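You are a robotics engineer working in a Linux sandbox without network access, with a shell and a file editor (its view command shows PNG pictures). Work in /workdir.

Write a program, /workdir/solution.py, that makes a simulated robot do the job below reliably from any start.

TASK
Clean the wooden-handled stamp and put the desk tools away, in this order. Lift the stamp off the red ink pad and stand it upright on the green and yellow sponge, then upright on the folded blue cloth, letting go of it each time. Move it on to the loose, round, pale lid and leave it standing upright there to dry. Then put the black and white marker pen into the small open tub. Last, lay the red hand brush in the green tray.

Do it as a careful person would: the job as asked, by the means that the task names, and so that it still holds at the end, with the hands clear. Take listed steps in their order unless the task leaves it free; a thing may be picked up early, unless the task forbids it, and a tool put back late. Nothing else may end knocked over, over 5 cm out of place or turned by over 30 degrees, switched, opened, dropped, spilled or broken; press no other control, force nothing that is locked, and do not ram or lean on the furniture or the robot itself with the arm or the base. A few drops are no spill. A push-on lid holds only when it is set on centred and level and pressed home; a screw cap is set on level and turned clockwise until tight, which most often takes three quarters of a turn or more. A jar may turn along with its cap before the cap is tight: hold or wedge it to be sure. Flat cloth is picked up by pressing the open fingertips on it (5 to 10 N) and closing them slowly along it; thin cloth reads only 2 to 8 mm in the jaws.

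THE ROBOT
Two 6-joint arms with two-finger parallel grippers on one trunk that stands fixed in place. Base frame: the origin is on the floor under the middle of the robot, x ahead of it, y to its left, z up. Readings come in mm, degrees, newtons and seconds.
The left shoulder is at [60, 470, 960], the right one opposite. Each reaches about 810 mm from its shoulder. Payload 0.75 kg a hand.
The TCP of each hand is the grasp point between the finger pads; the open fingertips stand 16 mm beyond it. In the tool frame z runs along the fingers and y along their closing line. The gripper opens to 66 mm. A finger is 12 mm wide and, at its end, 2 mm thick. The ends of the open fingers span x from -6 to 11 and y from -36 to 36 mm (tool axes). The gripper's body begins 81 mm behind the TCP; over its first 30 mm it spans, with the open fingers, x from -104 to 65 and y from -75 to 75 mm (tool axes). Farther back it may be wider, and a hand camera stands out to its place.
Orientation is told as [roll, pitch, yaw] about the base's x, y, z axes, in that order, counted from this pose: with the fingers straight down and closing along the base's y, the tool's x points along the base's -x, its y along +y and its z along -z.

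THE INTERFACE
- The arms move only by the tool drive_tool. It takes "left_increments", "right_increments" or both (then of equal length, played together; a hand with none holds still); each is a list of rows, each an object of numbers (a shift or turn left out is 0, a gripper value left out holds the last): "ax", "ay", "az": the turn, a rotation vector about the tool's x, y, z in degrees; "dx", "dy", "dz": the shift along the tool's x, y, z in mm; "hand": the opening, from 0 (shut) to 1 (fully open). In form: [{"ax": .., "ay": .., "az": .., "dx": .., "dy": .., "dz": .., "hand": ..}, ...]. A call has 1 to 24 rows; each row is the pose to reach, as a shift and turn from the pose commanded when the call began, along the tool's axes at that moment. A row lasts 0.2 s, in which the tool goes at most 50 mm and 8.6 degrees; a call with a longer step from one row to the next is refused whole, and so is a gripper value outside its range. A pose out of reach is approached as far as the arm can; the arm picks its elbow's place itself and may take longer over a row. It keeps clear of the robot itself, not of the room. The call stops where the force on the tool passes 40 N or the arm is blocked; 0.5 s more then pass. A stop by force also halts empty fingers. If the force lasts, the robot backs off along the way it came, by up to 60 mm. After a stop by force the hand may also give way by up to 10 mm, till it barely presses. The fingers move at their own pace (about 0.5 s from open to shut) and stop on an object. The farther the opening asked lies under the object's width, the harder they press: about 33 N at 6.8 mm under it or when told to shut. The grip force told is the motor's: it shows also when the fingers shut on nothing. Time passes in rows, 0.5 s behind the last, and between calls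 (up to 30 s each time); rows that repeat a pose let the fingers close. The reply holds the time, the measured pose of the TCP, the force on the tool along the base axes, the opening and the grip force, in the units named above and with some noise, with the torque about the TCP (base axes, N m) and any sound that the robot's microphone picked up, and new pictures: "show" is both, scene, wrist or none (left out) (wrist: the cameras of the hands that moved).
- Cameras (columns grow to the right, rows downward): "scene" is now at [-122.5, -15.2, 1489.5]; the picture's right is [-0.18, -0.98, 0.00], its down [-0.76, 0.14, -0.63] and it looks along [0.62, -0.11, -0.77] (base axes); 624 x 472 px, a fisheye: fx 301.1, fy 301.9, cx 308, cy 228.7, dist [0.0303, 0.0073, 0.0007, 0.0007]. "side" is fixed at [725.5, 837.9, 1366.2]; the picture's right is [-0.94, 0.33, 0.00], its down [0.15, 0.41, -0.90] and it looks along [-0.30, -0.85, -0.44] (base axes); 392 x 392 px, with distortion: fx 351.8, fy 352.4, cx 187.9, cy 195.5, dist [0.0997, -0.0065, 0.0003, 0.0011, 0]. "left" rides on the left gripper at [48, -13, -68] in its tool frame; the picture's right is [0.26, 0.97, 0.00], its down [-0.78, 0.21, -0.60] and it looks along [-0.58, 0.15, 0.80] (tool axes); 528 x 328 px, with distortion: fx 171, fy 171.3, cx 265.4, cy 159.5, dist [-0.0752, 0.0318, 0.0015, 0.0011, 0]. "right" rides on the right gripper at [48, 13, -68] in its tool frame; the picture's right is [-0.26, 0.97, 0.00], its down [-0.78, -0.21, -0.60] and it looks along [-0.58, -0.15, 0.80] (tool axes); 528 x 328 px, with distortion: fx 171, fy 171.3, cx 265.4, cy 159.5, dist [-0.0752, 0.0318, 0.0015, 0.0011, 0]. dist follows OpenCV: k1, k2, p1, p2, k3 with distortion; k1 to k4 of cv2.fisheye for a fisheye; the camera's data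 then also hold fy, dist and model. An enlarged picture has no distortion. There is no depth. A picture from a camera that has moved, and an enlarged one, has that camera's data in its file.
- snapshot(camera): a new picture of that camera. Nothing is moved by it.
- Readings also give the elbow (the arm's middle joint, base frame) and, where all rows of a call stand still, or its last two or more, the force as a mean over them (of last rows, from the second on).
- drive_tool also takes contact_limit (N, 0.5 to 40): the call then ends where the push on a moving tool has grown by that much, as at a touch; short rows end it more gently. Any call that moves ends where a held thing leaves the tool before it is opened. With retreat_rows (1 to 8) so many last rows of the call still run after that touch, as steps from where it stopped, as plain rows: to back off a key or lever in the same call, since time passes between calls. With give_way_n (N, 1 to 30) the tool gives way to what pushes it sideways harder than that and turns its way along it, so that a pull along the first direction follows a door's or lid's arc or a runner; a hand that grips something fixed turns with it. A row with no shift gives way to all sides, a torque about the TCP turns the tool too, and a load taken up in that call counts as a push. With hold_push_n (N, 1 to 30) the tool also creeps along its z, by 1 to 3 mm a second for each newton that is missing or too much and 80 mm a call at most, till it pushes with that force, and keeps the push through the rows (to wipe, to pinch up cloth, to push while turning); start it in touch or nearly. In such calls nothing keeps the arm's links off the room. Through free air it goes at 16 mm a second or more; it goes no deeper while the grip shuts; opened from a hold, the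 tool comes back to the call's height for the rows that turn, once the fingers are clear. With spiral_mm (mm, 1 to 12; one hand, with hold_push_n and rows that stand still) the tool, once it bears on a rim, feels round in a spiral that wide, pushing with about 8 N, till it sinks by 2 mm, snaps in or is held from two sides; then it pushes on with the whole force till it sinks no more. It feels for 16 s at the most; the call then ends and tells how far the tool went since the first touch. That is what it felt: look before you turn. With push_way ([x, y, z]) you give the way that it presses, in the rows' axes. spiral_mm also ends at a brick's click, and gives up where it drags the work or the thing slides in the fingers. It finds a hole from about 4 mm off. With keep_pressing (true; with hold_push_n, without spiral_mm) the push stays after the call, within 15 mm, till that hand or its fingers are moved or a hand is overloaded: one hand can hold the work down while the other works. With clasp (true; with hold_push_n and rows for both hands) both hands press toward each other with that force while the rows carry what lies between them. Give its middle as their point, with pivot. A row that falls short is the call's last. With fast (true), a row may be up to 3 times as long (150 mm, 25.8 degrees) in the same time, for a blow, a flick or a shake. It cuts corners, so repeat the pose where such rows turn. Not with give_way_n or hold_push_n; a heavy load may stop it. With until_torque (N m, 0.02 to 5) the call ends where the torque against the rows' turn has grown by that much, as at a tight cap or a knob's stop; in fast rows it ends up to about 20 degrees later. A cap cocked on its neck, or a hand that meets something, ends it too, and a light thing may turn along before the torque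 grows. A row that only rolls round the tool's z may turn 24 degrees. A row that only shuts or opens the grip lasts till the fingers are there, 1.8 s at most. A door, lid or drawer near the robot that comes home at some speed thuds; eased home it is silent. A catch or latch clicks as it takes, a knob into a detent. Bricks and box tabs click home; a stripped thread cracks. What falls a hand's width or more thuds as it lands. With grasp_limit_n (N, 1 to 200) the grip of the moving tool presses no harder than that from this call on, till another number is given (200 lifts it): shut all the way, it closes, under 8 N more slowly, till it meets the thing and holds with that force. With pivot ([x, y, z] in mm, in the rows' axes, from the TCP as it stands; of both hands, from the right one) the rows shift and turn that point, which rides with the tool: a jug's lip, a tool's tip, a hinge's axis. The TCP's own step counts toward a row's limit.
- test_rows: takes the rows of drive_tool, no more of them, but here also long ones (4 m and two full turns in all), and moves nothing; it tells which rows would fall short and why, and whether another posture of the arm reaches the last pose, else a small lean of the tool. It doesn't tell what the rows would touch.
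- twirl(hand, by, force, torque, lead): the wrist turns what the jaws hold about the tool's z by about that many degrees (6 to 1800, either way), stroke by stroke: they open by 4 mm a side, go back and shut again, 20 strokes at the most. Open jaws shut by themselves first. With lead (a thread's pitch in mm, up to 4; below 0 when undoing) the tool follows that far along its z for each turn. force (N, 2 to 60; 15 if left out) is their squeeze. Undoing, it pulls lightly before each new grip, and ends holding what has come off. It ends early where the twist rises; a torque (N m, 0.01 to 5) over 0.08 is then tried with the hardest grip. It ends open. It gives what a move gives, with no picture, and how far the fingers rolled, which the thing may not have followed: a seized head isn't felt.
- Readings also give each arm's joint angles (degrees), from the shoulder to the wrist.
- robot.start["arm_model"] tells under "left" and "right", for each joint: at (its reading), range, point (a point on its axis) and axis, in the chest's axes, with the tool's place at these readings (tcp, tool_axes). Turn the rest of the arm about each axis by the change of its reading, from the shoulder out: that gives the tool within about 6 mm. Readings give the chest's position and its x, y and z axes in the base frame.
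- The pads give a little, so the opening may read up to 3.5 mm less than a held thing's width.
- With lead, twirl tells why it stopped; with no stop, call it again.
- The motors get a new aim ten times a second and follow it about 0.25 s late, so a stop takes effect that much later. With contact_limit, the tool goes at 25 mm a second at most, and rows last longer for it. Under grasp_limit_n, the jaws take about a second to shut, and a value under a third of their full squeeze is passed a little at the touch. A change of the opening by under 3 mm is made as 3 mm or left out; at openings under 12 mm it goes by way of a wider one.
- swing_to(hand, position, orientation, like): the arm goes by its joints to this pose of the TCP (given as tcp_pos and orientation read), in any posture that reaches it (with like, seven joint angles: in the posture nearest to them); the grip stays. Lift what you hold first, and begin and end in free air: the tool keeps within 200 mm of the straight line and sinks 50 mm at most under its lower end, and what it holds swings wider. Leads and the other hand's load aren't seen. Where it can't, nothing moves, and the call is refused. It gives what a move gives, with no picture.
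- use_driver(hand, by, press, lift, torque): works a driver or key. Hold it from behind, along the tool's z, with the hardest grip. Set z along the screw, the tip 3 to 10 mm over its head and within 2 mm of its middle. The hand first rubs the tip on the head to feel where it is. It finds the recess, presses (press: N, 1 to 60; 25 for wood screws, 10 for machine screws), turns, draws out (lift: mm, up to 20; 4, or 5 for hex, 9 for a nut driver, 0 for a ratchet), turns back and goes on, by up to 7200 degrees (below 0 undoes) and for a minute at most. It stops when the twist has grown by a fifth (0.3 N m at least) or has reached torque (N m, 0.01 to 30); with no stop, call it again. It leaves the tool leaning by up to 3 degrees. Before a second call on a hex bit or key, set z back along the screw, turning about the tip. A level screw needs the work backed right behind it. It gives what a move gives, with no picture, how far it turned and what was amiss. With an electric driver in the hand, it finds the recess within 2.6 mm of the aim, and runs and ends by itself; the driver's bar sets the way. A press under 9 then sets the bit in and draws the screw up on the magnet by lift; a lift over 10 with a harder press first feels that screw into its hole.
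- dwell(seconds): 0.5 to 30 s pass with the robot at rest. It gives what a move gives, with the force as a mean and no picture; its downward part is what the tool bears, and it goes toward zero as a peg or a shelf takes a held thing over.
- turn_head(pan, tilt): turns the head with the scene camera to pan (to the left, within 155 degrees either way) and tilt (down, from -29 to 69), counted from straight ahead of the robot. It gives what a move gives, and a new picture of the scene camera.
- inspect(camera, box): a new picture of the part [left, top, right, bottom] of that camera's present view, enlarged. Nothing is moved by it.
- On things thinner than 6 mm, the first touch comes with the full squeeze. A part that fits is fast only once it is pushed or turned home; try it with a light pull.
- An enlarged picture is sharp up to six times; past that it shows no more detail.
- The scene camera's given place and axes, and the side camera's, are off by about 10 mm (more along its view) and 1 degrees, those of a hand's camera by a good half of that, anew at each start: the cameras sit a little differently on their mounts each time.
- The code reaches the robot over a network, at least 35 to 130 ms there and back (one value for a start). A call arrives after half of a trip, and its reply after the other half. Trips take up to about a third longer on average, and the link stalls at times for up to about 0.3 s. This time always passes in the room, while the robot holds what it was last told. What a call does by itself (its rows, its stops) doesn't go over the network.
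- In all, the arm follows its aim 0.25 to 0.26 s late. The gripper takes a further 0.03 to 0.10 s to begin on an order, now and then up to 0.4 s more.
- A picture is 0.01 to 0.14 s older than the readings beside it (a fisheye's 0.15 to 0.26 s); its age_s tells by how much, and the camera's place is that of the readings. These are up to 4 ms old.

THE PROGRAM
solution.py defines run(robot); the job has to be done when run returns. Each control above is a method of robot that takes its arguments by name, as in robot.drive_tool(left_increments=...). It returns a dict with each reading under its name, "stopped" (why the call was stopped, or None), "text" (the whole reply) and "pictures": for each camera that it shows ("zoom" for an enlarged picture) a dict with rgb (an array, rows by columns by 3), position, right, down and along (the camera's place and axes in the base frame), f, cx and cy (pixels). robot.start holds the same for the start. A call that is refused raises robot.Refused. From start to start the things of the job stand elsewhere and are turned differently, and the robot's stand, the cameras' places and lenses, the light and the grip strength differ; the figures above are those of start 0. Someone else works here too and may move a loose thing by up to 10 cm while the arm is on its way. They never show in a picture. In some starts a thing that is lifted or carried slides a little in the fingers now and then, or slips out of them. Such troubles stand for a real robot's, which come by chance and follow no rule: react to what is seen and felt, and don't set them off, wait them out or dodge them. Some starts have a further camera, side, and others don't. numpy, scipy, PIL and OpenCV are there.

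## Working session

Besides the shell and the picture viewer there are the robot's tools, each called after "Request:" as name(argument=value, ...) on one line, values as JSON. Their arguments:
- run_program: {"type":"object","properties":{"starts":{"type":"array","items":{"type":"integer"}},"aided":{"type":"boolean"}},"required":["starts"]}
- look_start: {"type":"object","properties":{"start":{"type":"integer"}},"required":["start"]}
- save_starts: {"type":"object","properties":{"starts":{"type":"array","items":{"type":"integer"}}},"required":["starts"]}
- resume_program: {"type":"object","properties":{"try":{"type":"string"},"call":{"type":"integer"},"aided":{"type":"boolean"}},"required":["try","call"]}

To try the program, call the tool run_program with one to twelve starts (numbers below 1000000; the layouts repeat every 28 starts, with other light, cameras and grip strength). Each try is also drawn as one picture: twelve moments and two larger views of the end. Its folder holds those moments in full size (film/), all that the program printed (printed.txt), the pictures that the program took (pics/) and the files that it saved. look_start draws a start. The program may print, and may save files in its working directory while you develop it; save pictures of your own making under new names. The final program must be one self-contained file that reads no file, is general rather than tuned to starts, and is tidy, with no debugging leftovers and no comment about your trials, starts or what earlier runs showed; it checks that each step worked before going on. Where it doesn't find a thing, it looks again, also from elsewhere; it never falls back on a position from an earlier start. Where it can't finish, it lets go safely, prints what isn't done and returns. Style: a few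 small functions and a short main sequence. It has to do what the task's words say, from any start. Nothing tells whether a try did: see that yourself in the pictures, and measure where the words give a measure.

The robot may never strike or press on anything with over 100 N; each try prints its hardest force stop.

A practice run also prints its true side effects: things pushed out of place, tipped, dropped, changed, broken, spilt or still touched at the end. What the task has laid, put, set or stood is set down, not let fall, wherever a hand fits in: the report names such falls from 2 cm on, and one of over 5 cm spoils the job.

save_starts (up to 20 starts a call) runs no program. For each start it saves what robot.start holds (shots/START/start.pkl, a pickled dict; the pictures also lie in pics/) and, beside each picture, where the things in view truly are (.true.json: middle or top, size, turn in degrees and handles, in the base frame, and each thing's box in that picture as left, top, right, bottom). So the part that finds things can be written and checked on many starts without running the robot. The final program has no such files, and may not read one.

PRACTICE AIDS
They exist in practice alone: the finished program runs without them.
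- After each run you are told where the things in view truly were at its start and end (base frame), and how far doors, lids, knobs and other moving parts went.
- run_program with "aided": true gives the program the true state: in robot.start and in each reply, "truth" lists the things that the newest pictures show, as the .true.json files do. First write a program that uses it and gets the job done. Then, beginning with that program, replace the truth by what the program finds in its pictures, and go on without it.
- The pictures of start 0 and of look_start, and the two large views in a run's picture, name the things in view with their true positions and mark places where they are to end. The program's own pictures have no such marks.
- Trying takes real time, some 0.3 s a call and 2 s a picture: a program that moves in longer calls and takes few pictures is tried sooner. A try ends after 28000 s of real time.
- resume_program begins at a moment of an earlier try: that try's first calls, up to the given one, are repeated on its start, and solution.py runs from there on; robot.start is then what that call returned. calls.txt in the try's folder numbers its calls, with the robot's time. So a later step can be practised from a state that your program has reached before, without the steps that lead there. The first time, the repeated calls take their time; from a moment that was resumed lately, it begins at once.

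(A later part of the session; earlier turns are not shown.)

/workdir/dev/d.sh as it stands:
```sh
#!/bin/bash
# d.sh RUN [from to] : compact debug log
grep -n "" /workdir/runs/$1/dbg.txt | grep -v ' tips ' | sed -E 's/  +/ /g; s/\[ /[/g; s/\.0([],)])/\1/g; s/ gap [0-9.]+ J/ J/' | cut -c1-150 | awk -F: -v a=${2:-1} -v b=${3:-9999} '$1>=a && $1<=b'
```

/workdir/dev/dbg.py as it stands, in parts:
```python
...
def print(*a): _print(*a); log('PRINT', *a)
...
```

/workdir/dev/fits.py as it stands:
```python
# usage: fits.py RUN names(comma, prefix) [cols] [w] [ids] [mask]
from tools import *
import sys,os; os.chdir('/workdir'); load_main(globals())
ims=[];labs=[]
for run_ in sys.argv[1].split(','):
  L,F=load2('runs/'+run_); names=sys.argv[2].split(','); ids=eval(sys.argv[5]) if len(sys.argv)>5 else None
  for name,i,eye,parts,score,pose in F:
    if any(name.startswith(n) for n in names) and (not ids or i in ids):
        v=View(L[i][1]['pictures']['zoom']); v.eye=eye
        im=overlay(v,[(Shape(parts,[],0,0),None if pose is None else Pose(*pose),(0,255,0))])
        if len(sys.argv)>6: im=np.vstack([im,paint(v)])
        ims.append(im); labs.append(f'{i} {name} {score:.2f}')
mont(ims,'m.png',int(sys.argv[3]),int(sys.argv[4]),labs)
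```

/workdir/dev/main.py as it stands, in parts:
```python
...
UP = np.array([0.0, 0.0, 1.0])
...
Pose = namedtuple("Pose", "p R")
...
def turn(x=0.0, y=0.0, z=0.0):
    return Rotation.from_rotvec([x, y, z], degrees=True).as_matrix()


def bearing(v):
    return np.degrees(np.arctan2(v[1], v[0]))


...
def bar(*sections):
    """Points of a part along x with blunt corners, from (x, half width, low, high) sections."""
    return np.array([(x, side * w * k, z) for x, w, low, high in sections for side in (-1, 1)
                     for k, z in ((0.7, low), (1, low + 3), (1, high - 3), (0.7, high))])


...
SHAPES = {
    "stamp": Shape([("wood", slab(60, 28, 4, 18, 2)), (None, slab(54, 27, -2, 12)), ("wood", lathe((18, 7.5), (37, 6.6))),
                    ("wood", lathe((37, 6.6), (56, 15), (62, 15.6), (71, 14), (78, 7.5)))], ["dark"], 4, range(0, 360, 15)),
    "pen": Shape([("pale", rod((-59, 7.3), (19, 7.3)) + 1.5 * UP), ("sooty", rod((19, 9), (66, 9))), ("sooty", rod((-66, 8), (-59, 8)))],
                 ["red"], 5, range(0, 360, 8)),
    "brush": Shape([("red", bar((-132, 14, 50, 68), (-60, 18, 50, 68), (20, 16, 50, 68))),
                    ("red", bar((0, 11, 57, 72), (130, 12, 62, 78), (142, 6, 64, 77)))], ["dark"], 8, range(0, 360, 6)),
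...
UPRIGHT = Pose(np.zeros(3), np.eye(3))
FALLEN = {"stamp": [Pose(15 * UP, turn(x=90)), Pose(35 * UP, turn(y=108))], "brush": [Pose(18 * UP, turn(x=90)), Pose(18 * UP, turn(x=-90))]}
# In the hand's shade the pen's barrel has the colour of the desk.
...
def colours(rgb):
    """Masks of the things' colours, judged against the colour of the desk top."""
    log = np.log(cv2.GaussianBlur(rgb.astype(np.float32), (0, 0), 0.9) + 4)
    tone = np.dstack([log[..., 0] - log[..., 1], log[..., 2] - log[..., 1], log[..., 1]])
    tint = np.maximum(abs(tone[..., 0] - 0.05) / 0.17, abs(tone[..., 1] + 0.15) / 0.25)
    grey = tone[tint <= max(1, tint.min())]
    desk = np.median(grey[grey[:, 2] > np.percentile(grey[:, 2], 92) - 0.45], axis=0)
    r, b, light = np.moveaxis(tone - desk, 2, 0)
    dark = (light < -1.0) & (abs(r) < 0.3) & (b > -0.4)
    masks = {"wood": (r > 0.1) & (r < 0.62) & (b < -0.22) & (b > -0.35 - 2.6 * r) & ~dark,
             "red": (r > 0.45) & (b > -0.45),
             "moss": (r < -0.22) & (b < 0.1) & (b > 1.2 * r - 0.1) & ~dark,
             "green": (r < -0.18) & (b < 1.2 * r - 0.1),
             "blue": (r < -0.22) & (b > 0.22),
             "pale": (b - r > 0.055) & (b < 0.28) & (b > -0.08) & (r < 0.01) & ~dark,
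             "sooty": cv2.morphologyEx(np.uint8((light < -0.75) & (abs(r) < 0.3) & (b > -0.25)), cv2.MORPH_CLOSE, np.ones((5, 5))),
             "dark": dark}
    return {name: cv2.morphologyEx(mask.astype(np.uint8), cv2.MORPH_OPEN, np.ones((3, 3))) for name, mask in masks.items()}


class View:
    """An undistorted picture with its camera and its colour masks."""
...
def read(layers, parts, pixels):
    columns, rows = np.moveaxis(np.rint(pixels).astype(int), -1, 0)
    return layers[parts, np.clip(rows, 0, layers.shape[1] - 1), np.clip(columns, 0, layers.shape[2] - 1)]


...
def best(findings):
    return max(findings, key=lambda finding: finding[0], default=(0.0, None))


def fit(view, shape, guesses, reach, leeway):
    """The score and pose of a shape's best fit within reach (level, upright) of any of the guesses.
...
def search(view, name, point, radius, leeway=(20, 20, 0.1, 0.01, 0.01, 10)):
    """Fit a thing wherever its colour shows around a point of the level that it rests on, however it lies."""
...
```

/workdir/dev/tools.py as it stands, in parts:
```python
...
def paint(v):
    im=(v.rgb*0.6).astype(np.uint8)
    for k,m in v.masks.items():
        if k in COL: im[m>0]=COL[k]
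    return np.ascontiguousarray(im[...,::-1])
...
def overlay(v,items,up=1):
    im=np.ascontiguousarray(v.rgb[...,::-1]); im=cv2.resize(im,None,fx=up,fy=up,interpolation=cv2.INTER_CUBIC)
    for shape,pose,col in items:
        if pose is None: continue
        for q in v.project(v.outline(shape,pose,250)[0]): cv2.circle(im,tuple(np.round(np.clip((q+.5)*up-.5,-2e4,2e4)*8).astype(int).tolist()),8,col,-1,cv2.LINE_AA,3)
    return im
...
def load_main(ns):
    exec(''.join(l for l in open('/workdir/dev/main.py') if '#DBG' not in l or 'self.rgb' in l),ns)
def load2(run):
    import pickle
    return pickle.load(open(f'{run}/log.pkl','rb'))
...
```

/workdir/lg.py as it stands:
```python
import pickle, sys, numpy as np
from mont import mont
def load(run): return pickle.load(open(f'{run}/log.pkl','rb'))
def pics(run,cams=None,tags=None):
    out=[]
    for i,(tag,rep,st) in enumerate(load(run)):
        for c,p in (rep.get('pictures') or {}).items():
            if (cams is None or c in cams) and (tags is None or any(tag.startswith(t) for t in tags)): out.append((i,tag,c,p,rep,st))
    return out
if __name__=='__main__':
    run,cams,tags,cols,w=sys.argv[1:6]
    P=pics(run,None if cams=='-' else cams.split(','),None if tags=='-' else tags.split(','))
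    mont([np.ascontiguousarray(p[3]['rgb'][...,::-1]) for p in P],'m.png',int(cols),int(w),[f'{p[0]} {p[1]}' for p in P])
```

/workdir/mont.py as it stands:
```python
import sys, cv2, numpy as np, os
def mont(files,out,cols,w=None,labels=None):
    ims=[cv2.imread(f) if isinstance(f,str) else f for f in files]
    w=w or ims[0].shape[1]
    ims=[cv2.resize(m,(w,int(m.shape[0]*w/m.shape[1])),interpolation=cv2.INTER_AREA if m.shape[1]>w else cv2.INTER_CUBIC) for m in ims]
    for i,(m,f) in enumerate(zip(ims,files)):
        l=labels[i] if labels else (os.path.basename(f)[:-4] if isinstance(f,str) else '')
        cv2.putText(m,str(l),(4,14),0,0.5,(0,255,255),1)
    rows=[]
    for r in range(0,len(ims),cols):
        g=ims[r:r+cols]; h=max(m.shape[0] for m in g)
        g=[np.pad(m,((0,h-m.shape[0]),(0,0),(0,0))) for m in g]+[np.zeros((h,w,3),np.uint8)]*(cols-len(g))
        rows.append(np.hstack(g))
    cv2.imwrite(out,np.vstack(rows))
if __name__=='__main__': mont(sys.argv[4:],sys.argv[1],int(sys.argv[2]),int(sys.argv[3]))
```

```bash
cd /workdir && dev/d.sh 012_start0 | awk '/== brush/{f=1} f' | cut -c1-140 | head -70
```

```text
345:== brush tray right
346: m#241 park<transfer l t=328 [301 541 1164] e [-5.1 5.2 4.5] [-2 -2 0] F [11 1 8] J [-18 -18 88 3 109 -3]
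347: options [(67, 'r', 0), (64, 'r', 1)]
348: m#243 go<approach r t=336 [426 -306 1070] e [-4.7 3.9 -10.4] [-2 1 0] F [-15 -7 -7] J [25 10 76 -1 96 -54]
349: m#244 go<approach r t=337 [434 -307 1070] e [2.7 2.9 -3.6] [0 0 0] F [-1 1 1] J [24 10 76 0 95 -56]
351: fit#245 hand:brush 0.99 ([455, -275, 855], 79) [20.9 20. -5. ] ([459, -280, 899], -99, 0)
352: m#246 go<approach r t=338 [453 -296 982] e [1.9 -2.2 9.4] [0 -1 0] F [2 0 7] J [24 14 86 0 79 -56]
353: m#247 go<approach r t=339 [451 -294 970] e [0. -0. -1.9] [0 0 0] F [-3 -1 1] J [24 15 87 0 78 -55]
355: fit#248 hand:brush 0.93 ([460, -266, 852], 79) [5.2 8.4 -3. ] ([459, -280, 899], -99, 0)
356: grip 66 gap 66.1
357: m#250 go<pick r t=341 [456 -283 948] e [1. 1. 1.] [0 0 0] F [2 0 8] J [25 18 87 0 75 -53]
358: m#251 go<pick r t=342 [455 -283 927] e [-0.2 0.8 0.2] [0 0 0] F [2 1 6] J [25 19 90 0 71 -53]
359: m#252 go<pick r t=343 [455 -283 914] e [-0.4 0.9 -0.2] [0 0 0] F [1 2 5] J [25 20 92 0 68 -53]
360: grip 0 gap 35.7
361: truth grasped brush ([457, -280, 899], -99, 0)
362: m#254 rise<pick r t=346 [455 -285 1001] e [-0.5 -1.4 -24.4] [-1 3 0] F [2 1 -11] J [25 18 78 0 88 -53]
363: m#255 rise<pick r t=347 [456 -284 1025] e [1. 0.3 -0.2] [0 0 0] F [0 1 -11] J [25 18 73 0 92 -53]
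364: truth lifted brush ([457, -281, 1009], -100, 3)
365: m#256 go<line_up r t=349 [600 -247 1048] e [-3.4 0.3 23.2] [9 -20 0] F [5 1 4] J [22 33 46 0 79 -63]
366: m#257 go<line_up r t=350 [604 -246 988] e [0.2 1. -0.5] [6 -14 0] F [-28 -11 -11] J [22 40 45 0 80 -63]
367: fit#258 tray 0.70 ([619, -267, 860], 86) ([639, -253, 880], -94, 0)
368: fit#258 held:brush 0.77 ([584, -248, 937], 89) [-7.9 4.4 -1. ] [1. 4. 3.] ([608, -239, 973], -92, 14)
369: m#259 rise<line_up r t=352 [600 -248 983] e [4.1 0.4 -25.1] [-1 1 0] F [31 12 1] J [22 40 46 0 80 -63]
370: m#260 rise<line_up r t=352 [590 -253 1009] e [-1.3 -0.8 1.4] [0 0 0] F [28 11 3] J [22 37 46 0 83 -63]
371: m#261 go<line_up r t=353 [608 -253 1012] e [-2.9 -2.2 3.9] [7 -18 0] F [8 4 -3] J [22 37 47 0 78 -64]
372: m#262 go<line_up r t=354 [611 -252 1008] e [-0.7 -1.2 19.9] [7 -18 0] F [-27 -11 -11] J [22 37 46 0 78 -64]
373: m#263 go<line_up r t=355 [611 -250 990] e [-0.1 -0.1 2.8] [6 -16 0] F [-8 -4 0] J [22 39 46 0 78 -63]
374: fit#264 tray 0.72 ([619, -267, 860], 86) ([639, -253, 880], -94, 0)
375: fit#264 held:brush 0.76 ([590, -252, 939], 89) [-4. 0. -0.8] [-0. 5. 1.] ([616, -243, 977], -92, 17)
376: truth hover brush ([616, -243, 977], -92, 17)
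377: m#265 put<transfer r t=360 [612 -249 960] e [0. 0. 0.] [0 0 0] F [8 3 4] J [22 39 52 0 72 -63]
378: m#266 put<transfer r t=363 [612 -249 937] e [0. 0. 0.] [0 0 0] F [3 1 3] J [22 39 56 0 67 -63]
379: m#267 put<transfer r t=367 [612 -248 929] e [0. 0. 0.] [0 0 0] F [5 3 6] J [22 39 57 -1 66 -63]
380: m#268 put<transfer r t=371 [612 -248 928] e [0. 0. 0.] [0 0 0] F [3 0 4] J [22 40 57 -1 66 -63]
381: truth down brush ([617, -241, 914], -92, 16)
382: dz 10.5
383: grip 66 gap 65.5
384: m#270 let_go<put r t=373 [598 -255 989] e [1.1 -1.3 -24.9] [-1 2 0] F [0 1 -8] J [22 37 50 0 78 -64]
385: grip 66 gap 65.5
386: m#272 rise<let_go r t=376 [564 -269 1070] e [0. -1. -0.2] [0 0 0] F [2 0 -7] J [22 29 47 0 88 -64]
387: truth left brush ([618, -242, 882], -108, 90)
388: truth left tray ([639, -253, 880], -94, 0)
389: fit#273 tray 0.87 ([619, -268, 860], 86) ([639, -253, 880], -94, 0)
390: fit#274 brush -0.09 ([530, -248, 864], 76) ([618, -242, 882], -108, 90)
391: m#276 park<clear_views r t=385 [8 -730 1144] e [-7.3 -9.4 -16.2] [2 -3 0] F [-2 -12 6] J [-103 -14 89 3 108 -3]
392: fit#279 brush 0.10 ([968, -467, 864], -4) ([618, -242, 882], -108, 90)
393:Traceback (most recent call last):
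394: File "solution.py", line 807, in run
395: try: _run(Recorder(robot))
396: ~~~~^^^^^^^^^^^^^^^^^
397: File "solution.py", line 765, in run
398: todo = list(dropwhile(lambda step: transfer(desk, *step), STEPS))
399: File "solution.py", line 765, in <lambda>
400: todo = list(dropwhile(lambda step: transfer(desk, *step), STEPS))
401: ~~~~~~~~^^^^^^^^^^^^^
402: File "solution.py", line 744, in transfer
403: if is_in_place(desk, name, target):
404: ~~~~~~~~~~~^^^^^^^^^^^^^^^^^^^^
405: File "solution.py", line 733, in is_in_place
406: thing = desk.find(name)
407: File "solution.py", line 468, in find
408: if not any(self.spot(name, views) for views in self.ever_wider_views(name)):
409: ~~~^^^^^^^^^^^^^^^^^^^^^^^^^^^^^^^^^^^^^^^^^^^^^^^^^^^^^^^^^^^^^^^^^
410: File "solution.py", line 468, in <genexpr>
411: if not any(self.spot(name, views) for views in self.ever_wider_views(name)):
412: ~~~~~~~~~~~~~~~~~~~~~^^^^^^
413: File "solution.py", line 444, in ever_wider_views
414: arm = self.arms[tile[1] < 0]
415: ~~~~~~~~~^^^^^^^^^^^^^
416:TypeError: list indices must be integers or slices, not numpy.bool
```

```bash
cd /workdir && dev/d.sh 012_start0 | grep 'fit#\|PRINT\|==\|STOP\|dz\|truth' | cut -c1-120 | awk -F: '$1<345' | tail -95; python3 dev/fits.py 012_start0 "brush,held:brush" 3 640 "[264,274]" mask
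```

```text
84: fit#62 stamp 0.60 ([393, 277, 892], 88) ([424, 299, 913], -90, 0)
87:== stamp sponge left
92: fit#67 hand:stamp 0.82 ([424, 294, 882], 92) [31. 16.4 -10.5] ([424, 299, 913], -90, 0)
95: fit#69 hand:stamp 0.80 ([425, 296, 880], 91) [4.4 0.6 -1.8] ([424, 299, 913], -90, 0)
101: truth grasped stamp ([423, 297, 914], -91, 1)
103: truth lifted stamp ([425, 298, 985], -91, 2)
107: fit#79 sponge 0.77 ([600, 314, 860], 164) ([618, 332, 876], None, None)
108: fit#79 held:stamp 0.39 ([589, 306, 937], 103) [-11.5 -9.3 -0. ] [-0. -0. -0.] ([630, 335, 959], -79, 1)
113: fit#84 sponge 0.96 ([599, 314, 860], 164) ([618, 332, 876], None, None)
114: fit#84 held:stamp 0.16 ([600, 316, 935], 101) [-0.7 -1. -0. ] [0. -0. -2.] ([641, 345, 957], -79, 1)
115: truth hover stamp ([641, 345, 957], -79, 1)
118: truth down stamp ([642, 344, 929], -79, 1)
119: dz 15.2
124: fit#91 sponge 0.74 ([600, 314, 860], -16) ([618, 332, 876], None, None)
125: fit#91 held:stamp 0.38 ([587, 305, 937], 102) [-12.3 -9.4 -0. ] [-0. -0. -0.] ([628, 334, 959], -79, 1)
130: fit#96 sponge 1.00 ([599, 315, 860], 165) ([618, 332, 876], None, None)
131: fit#96 held:stamp 0.09 ([599, 314, 936], 105) [-2.6 -2. -0. ] [-0. -0. 2.] ([642, 344, 959], -79, 2)
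132: truth hover stamp ([642, 344, 959], -79, 2)
135: truth down stamp ([643, 344, 929], -79, 2)
136: dz 15.2
141: truth left stamp ([643, 346, 931], -78, 1)
142: truth left sponge ([618, 333, 876], None, None)
143: fit#103 sponge 0.71 ([599, 314, 860], 164) ([618, 333, 876], None, None)
144: fit#104 stamp 0.60 ([623, 327, 892], 102) ([643, 346, 931], -78, 1)
147:== stamp sponge left
152: fit#107 hand:stamp 0.98 ([647, 341, 895], 103) [23.8 14.6 3.1] ([643, 346, 931], -78, 1)
155: fit#109 hand:stamp 0.89 ([645, 343, 895], 102) [-5.4 -1. 0.5] ([643, 346, 931], -78, 1)
161: truth grasped stamp ([643, 345, 930], -78, 1)
164: truth lifted stamp ([630, 349, 999], -78, 3)
167: fit#119 sponge 1.00 ([600, 315, 860], 165) ([618, 333, 876], None, None)
168: fit#119 held:stamp 0.22 ([601, 317, 941], 99) [2.4 2.1 -0. ] [-0. -0. -2.] ([619, 334, 979], -80, 1)
169: truth hover stamp ([619, 334, 979], -80, 1)
174: truth down stamp ([621, 331, 930], -80, 3)
175: dz -0.0
180: truth left stamp ([624, 332, 931], -82, 0)
181: truth left sponge ([618, 333, 876], None, None)
182: fit#128 sponge 0.62 ([599, 314, 860], 164) ([618, 333, 876], None, None)
183: fit#129 stamp 0.73 ([606, 315, 892], 97) ([624, 332, 931], -82, 0)
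185: fit#130 cloth 0.89 ([701, 150, 860], 3) ([732, 168, 870], -83, 0)
186: fit#131 stamp 0.74 ([605, 314, 892], 97) ([624, 332, 931], -82, 0)
189:== stamp cloth left
194: fit#134 hand:stamp 0.93 ([628, 328, 895], 99) [23.1 14. 3. ] ([624, 332, 931], -82, 0)
198: fit#137 hand:stamp 0.56 ([623, 338, 899], 99) [-8.3 7.8 4. ] ([624, 332, 931], -82, 0)
205: truth grasped stamp ([624, 332, 932], -83, 1)
208: truth lifted stamp ([623, 333, 998], -83, 2)
212: fit#149 cloth 0.67 ([703, 150, 860], 1) ([732, 168, 870], -83, 0)
213: fit#149 held:stamp 0.31 ([690, 150, 925], 85) [-7.7 1.8 -0. ] [0. 0. -3.] ([715, 169, 960], -93, 1)
219: fit#155 cloth 0.62 ([703, 150, 860], 2) ([732, 168, 870], -83, 0)
220: fit#155 held:stamp 0.31 ([701, 152, 922], 86) [1.7 -2.2 -0. ] [-0. 0. 1.] ([725, 172, 957], -95, 4)
221: truth hover stamp ([725, 172, 957], -95, 4)
225: truth down stamp ([725, 170, 921], -95, 4)
226: dz 4.9
231: truth left stamp ([725, 167, 919], -96, 0)
232: truth left cloth ([732, 168, 870], -83, 0)
233: fit#163 cloth 0.82 ([702, 150, 860], 2) ([732, 168, 870], -83, 0)
234: fit#164 stamp 0.66 ([703, 150, 880], 84) ([725, 167, 919], -96, 0)
236: fit#165 lid 1.00 ([425, 127, 860], -1) ([440, 139, 865], -90, 0)
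237: fit#166 stamp 0.73 ([703, 150, 880], 84) ([725, 167, 919], -96, 0)
240:== stamp lid left
244: fit#168 hand:stamp 0.63 ([735, 160, 877], 85) [31.5 10. -2.6] ([725, 167, 919], -96, 0)
248: fit#171 hand:stamp 0.67 ([728, 170, 886], 84) [-14.5 10.8 8.6] ([725, 167, 919], -96, 0)
254: truth grasped stamp ([726, 167, 920], -96, 0)
257: truth lifted stamp ([704, 181, 997], -95, 1)
261: fit#182 lid 0.80 ([424, 126, 860], -2) ([440, 139, 865], -90, 0)
262: fit#182 held:stamp 0.41 ([429, 130, 918], 68) [5.5 6. 0. ] [-0. 0. 0.] ([445, 142, 955], -112, 2)
268: fit#188 lid 0.67 ([425, 127, 860], 3) ([440, 139, 865], -90, 0)
269: fit#188 held:stamp 0.41 ([422, 123, 914], 68) [-0.8 -0.8 0. ] [-0. 0. -0.] ([439, 135, 951], -112, 1)
270: truth hover stamp ([439, 135, 951], -112, 1)
275: truth down stamp ([441, 134, 908], -112, 0)
276: dz 1.9
283: truth left stamp ([441, 134, 908], -112, 0)
284: truth left lid ([441, 139, 865], -90, 0)
285: fit#199 lid 0.82 ([426, 127, 860], 3) ([441, 139, 865], -90, 0)
286: fit#200 stamp 0.84 ([426, 123, 869], 65) ([441, 134, 908], -112, 0)
288: fit#201 tub 0.90 ([540, 23, 860], -1) ([557, 36, 894], -102, 0)
289: fit#202 pen in tub 0.00 ([532, 15, 860], 156) None
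290: fit#203 pen 0.84 ([406, 5, 860], -163) ([421, 17, 869], -161, 0)
293:== pen tub left
300: fit#208 hand:pen 0.88 ([417, 8, 858], -163) [11.2 2.9 -1.7] ([421, 17, 869], -161, 0)
303: fit#210 hand:pen 0.86 ([414, 9, 860], -163) [-4.1 1.1 5.5] ([421, 17, 869], -161, 0)
310: truth grasped pen ([423, 14, 869], -162, 1)
313: truth lifted pen ([390, 63, 1018], -161, 3)
320: fit#225 tub 0.71 ([540, 23, 860], -2) ([557, 36, 894], -102, 0)
321: fit#225 held:pen 0.49 ([523, -7, 1013], -70) [-25.5 -7.5 0.4] [-1. -2. -1.] ([552, 13, 1005], -66, 60)
325: fit#229 tub 0.79 ([539, 23, 860], -1) ([557, 36, 894], -102, 0)
326: fit#229 held:pen 0.39 ([548, -3, 1020], -82) [-2.3 -0.4 0.3] [-1. -3. -2.] ([579, 16, 1014], -70, 63)
327: truth hover pen ([579, 16, 1014], -70, 63)
331: truth down pen ([573, 21, 925], -69, 61)
332: dz 3.3
337: truth left pen ([560, 23, 918], -72, 46)
338: truth left tub ([555, 39, 894], -102, 0)
339: fit#237 tub 0.67 ([537, 26, 860], 2) ([555, 39, 894], -102, 0)
340: fit#238 pen in tub 0.98 ([538, 28, 859], -71) None
341: fit#239 tray 0.77 ([619, -267, 860], 86) ([639, -253, 880], -94, 0)
342: fit#240 brush 0.97 ([434, -295, 860], 79) ([459, -280, 899], -99, 0)
```

View /workdir/m.png

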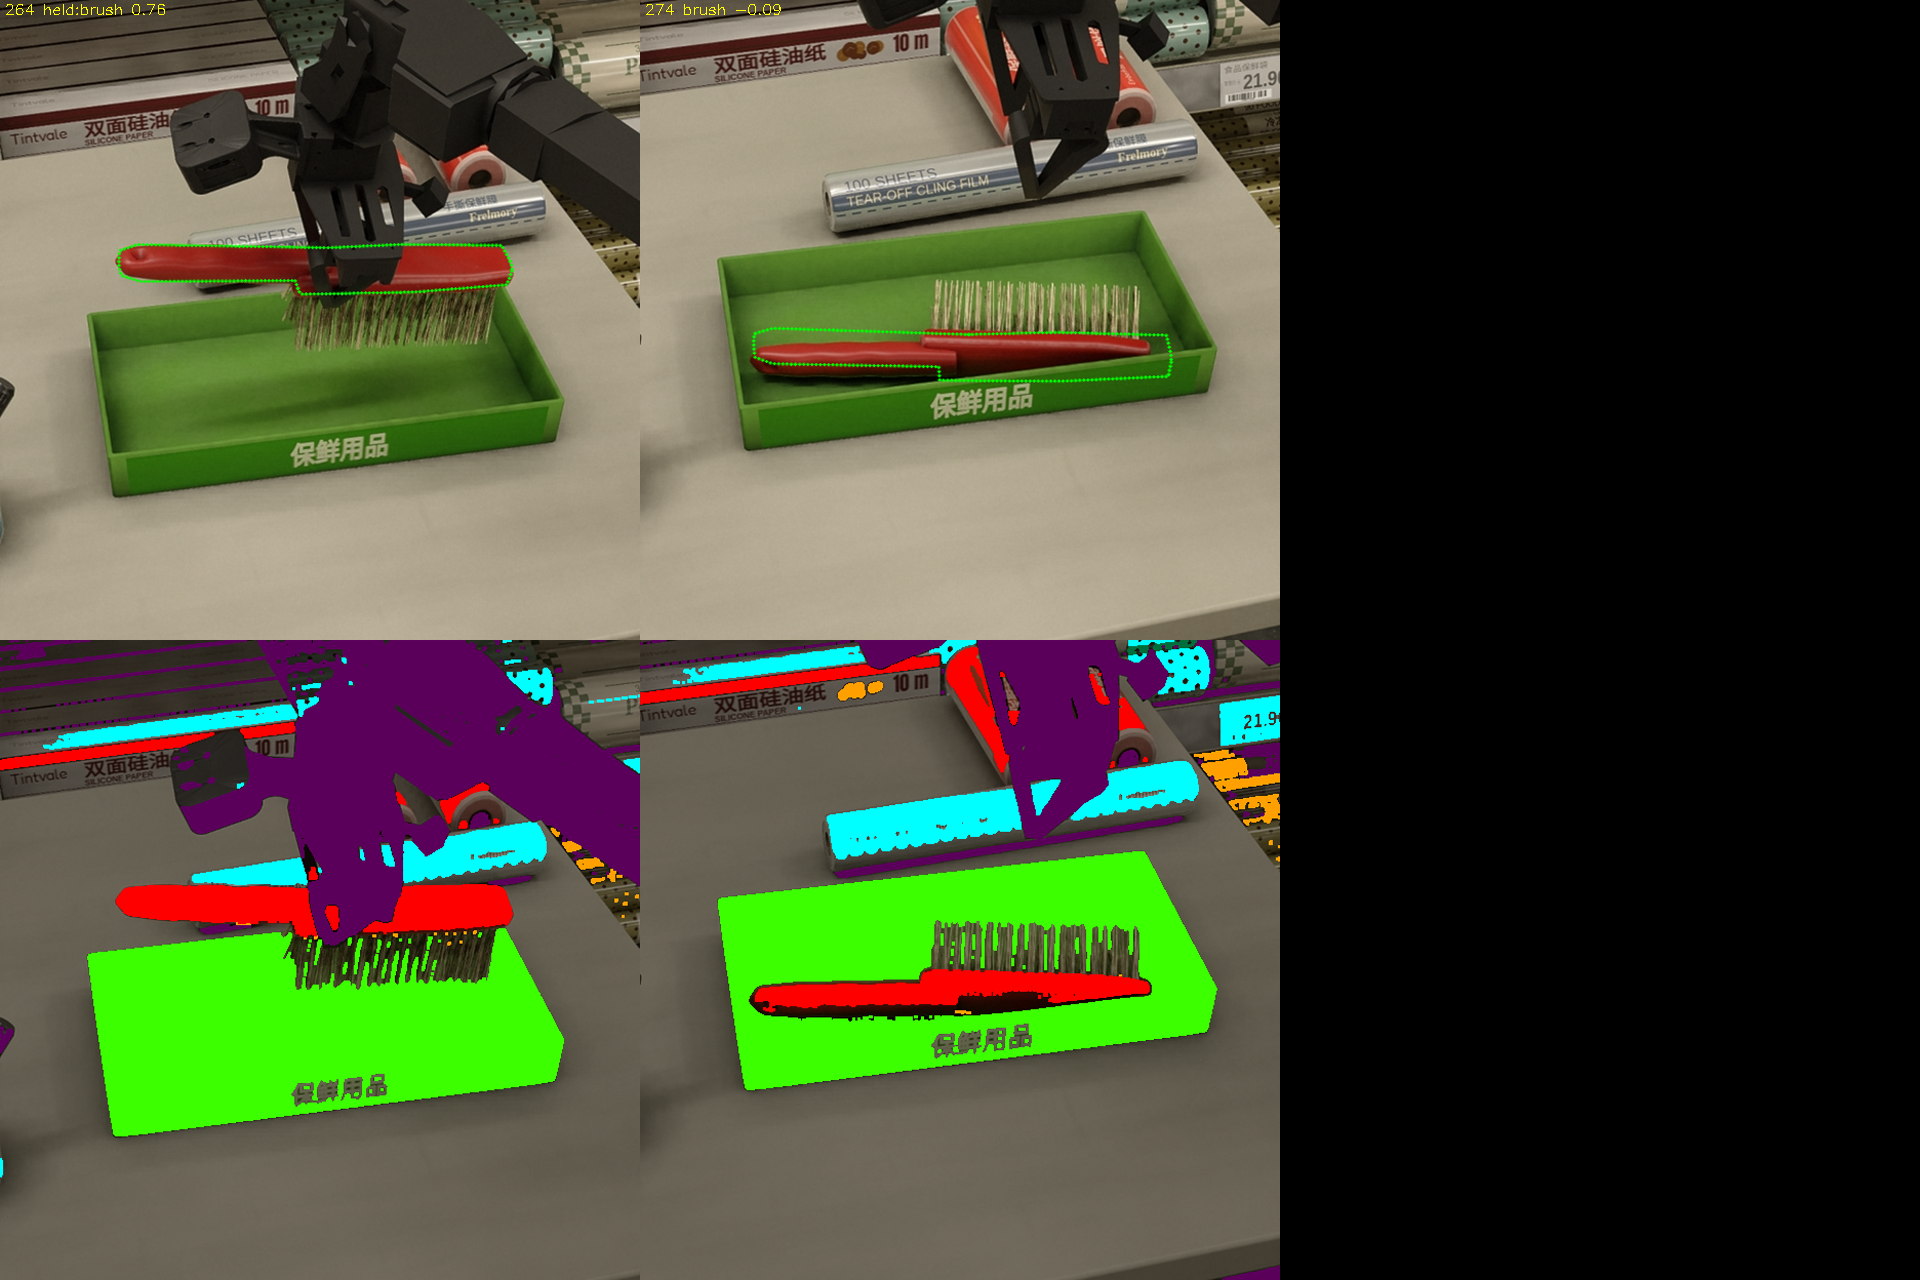

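```bash
cd /workdir && python3 - <<'EOF'
s=open('dev/main.py').read()
def rep(a,b,n=1):
    global s
    assert s.count(a)>=1,a
    s=s.replace(a,b) if n==0 else s.replace(a,b,n)
rep('bar((-132, 14, 50, 68), (-60, 18, 50, 68), (20, 16, 50, 68))','bar((-130, 13, 50, 58), (-60, 18, 50, 65), (22, 16, 50, 68))')
rep('[Pose(15 * UP, turn(x=90)), Pose(35 * UP, turn(y=108))]','[Pose(15 * UP, turn(x=90))]')
rep('''dark = (light < -1.0) & (abs(r) < 0.3) & (b > -0.4)''','''dark = (light < -1.0) & (abs(r) < 0.3) & (b > -0.4) | (light + np.maximum(r, b) < -1.8) & (r > 0)''')
rep('self.arms[tile[1] < 0]','self.arms[int(tile[1] < 0)]')
open('dev/main.py','w').write(s)
EOF
cat > dev/t_decoy.py <<'EOF'
from tools import *
import os,glob,pickle; os.chdir('/workdir'); load_main(globals())
def one(v,name,point,radius,posture):
    global UPRIGHT, FALLEN
    U,Fa=UPRIGHT,FALLEN; UPRIGHT,FALLEN=posture,{}
    r=search(v,name,point,radius); UPRIGHT,FALLEN=U,Fa
    return '%.2f %s'%(r[0],None if r[1] is None else np.round(r[1].p).astype(int))
L,F=load2('runs/012_start0')
for i in (274,279):
    v=View(L[i][1]['pictures']['zoom'])
    print(i,[one(v,'brush',np.array([619,-267,864.]),200,p) for p in [UPRIGHT]+FALLEN['brush']])
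for run in ['009_start5','012_start8','012_start0','012_start15']:
    L,F=load2('runs/'+run)
    i=[f[1] for f in F if f[0]=='sponge'][0]; v=View(L[i][1]['pictures']['zoom'])
    sp=[f[5][0] for f in F if f[0]=='sponge'][0]
    from t3 import truth
    k=int(run.split('start')[1]); c={5:(580,304),8:(680,476),0:(680,479),15:(530,304)}[k]
    print(run,[one(v,'stamp',np.array([*c,860.]),90,p) for p in [UPRIGHT]+FALLEN['stamp']], [one(v,'stamp',np.array([*sp[:2],860.]),70,p) for p in [UPRIGHT]+FALLEN['stamp']])
L,F=load2('runs/012_start8')
for i in (14,19,26):
    v=View(L[i][1]['pictures']['zoom'])
    print(i,[one(v,'stamp',np.array([680,476,860.]),120,p) for p in [UPRIGHT]+FALLEN['stamp']])
EOF
cd dev && python3 t_decoy.py
```

```text
274 ['-0.03 [ 533 -249  864]', '0.01 [ 658 -255  882]', '0.03 [ 639 -271  882]']
279 ['0.06 [ 550 -196  864]', '0.07 [ 551 -144  882]', '0.07 [ 665 -157  882]']
009_start5 ['0.40 [552 311 860]', '0.23 [605 359 875]'] ['0.00 None', '0.00 None']
012_start8 ['0.35 [667 458 860]', '0.20 [718 511 875]'] ['0.00 None', '0.00 None']
012_start0 ['0.37 [647 449 860]', '0.21 [698 502 875]'] ['0.00 None', '0.00 None']
012_start15 ['0.43 [554 304 860]', '0.22 [604 349 875]'] ['0.00 None', '0.00 None']
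14 ['-0.05 [670 467 860]', '0.06 [731 496 875]']
19 ['-0.08 [671 471 860]', '-0.02 [711 525 875]']
26 ['-0.03 [692 486 860]', '0.03 [707 524 875]']
```

```bash
cd /workdir/dev && cat > t_x.py <<'EOF'
from tools import *
import os; os.chdir('/workdir'); load_main(globals())
L,F=load2('runs/012_start0'); v=View(L[274][1]['pictures']['zoom'])
ims=[]
for P in FALLEN['brush']:
    r=best(fit(v,SHAPES['brush'],[Pose(np.array([630,-260,882.]),turn(z=y)@P.R)],(60,0),(20,20,.1,.01,.01,10)) for y in range(60,100,4))
    print(r[0],r[1].p,bearing(r[1].R[:,0]))
    ims.append(overlay(v,[(SHAPES['brush'],r[1],(0,255,0))],2)[400:950])
ims.append(cv2.resize(paint(v),None,fx=2,fy=2)[400:950])
cv2.imwrite('m.png',np.vstack(ims))
print(v.rgb[340:372:2,360])
EOF
python3 t_x.py
```

```text
-0.39465648854961827 [ 552.57368445 -193.21784928  881.99907826] 82.162855433278
0.04770992366412214 [ 638.85454355 -271.34958364  881.99934643] 73.62160853349056
[[117  21  13]
 [103  15   8]
 [ 91  13   5]
 [ 86  15   6]
 [ 77  15   5]
 [ 64  15   5]
 [ 51  12   3]
 [ 47  11   3]
 [ 47  12   4]
 [ 44  12   4]
 [ 38  11   0]
 [ 40  43   2]
 [105 141  59]
 [ 89 127  40]
 [ 79 121  36]
 [ 44  97   9]]
```

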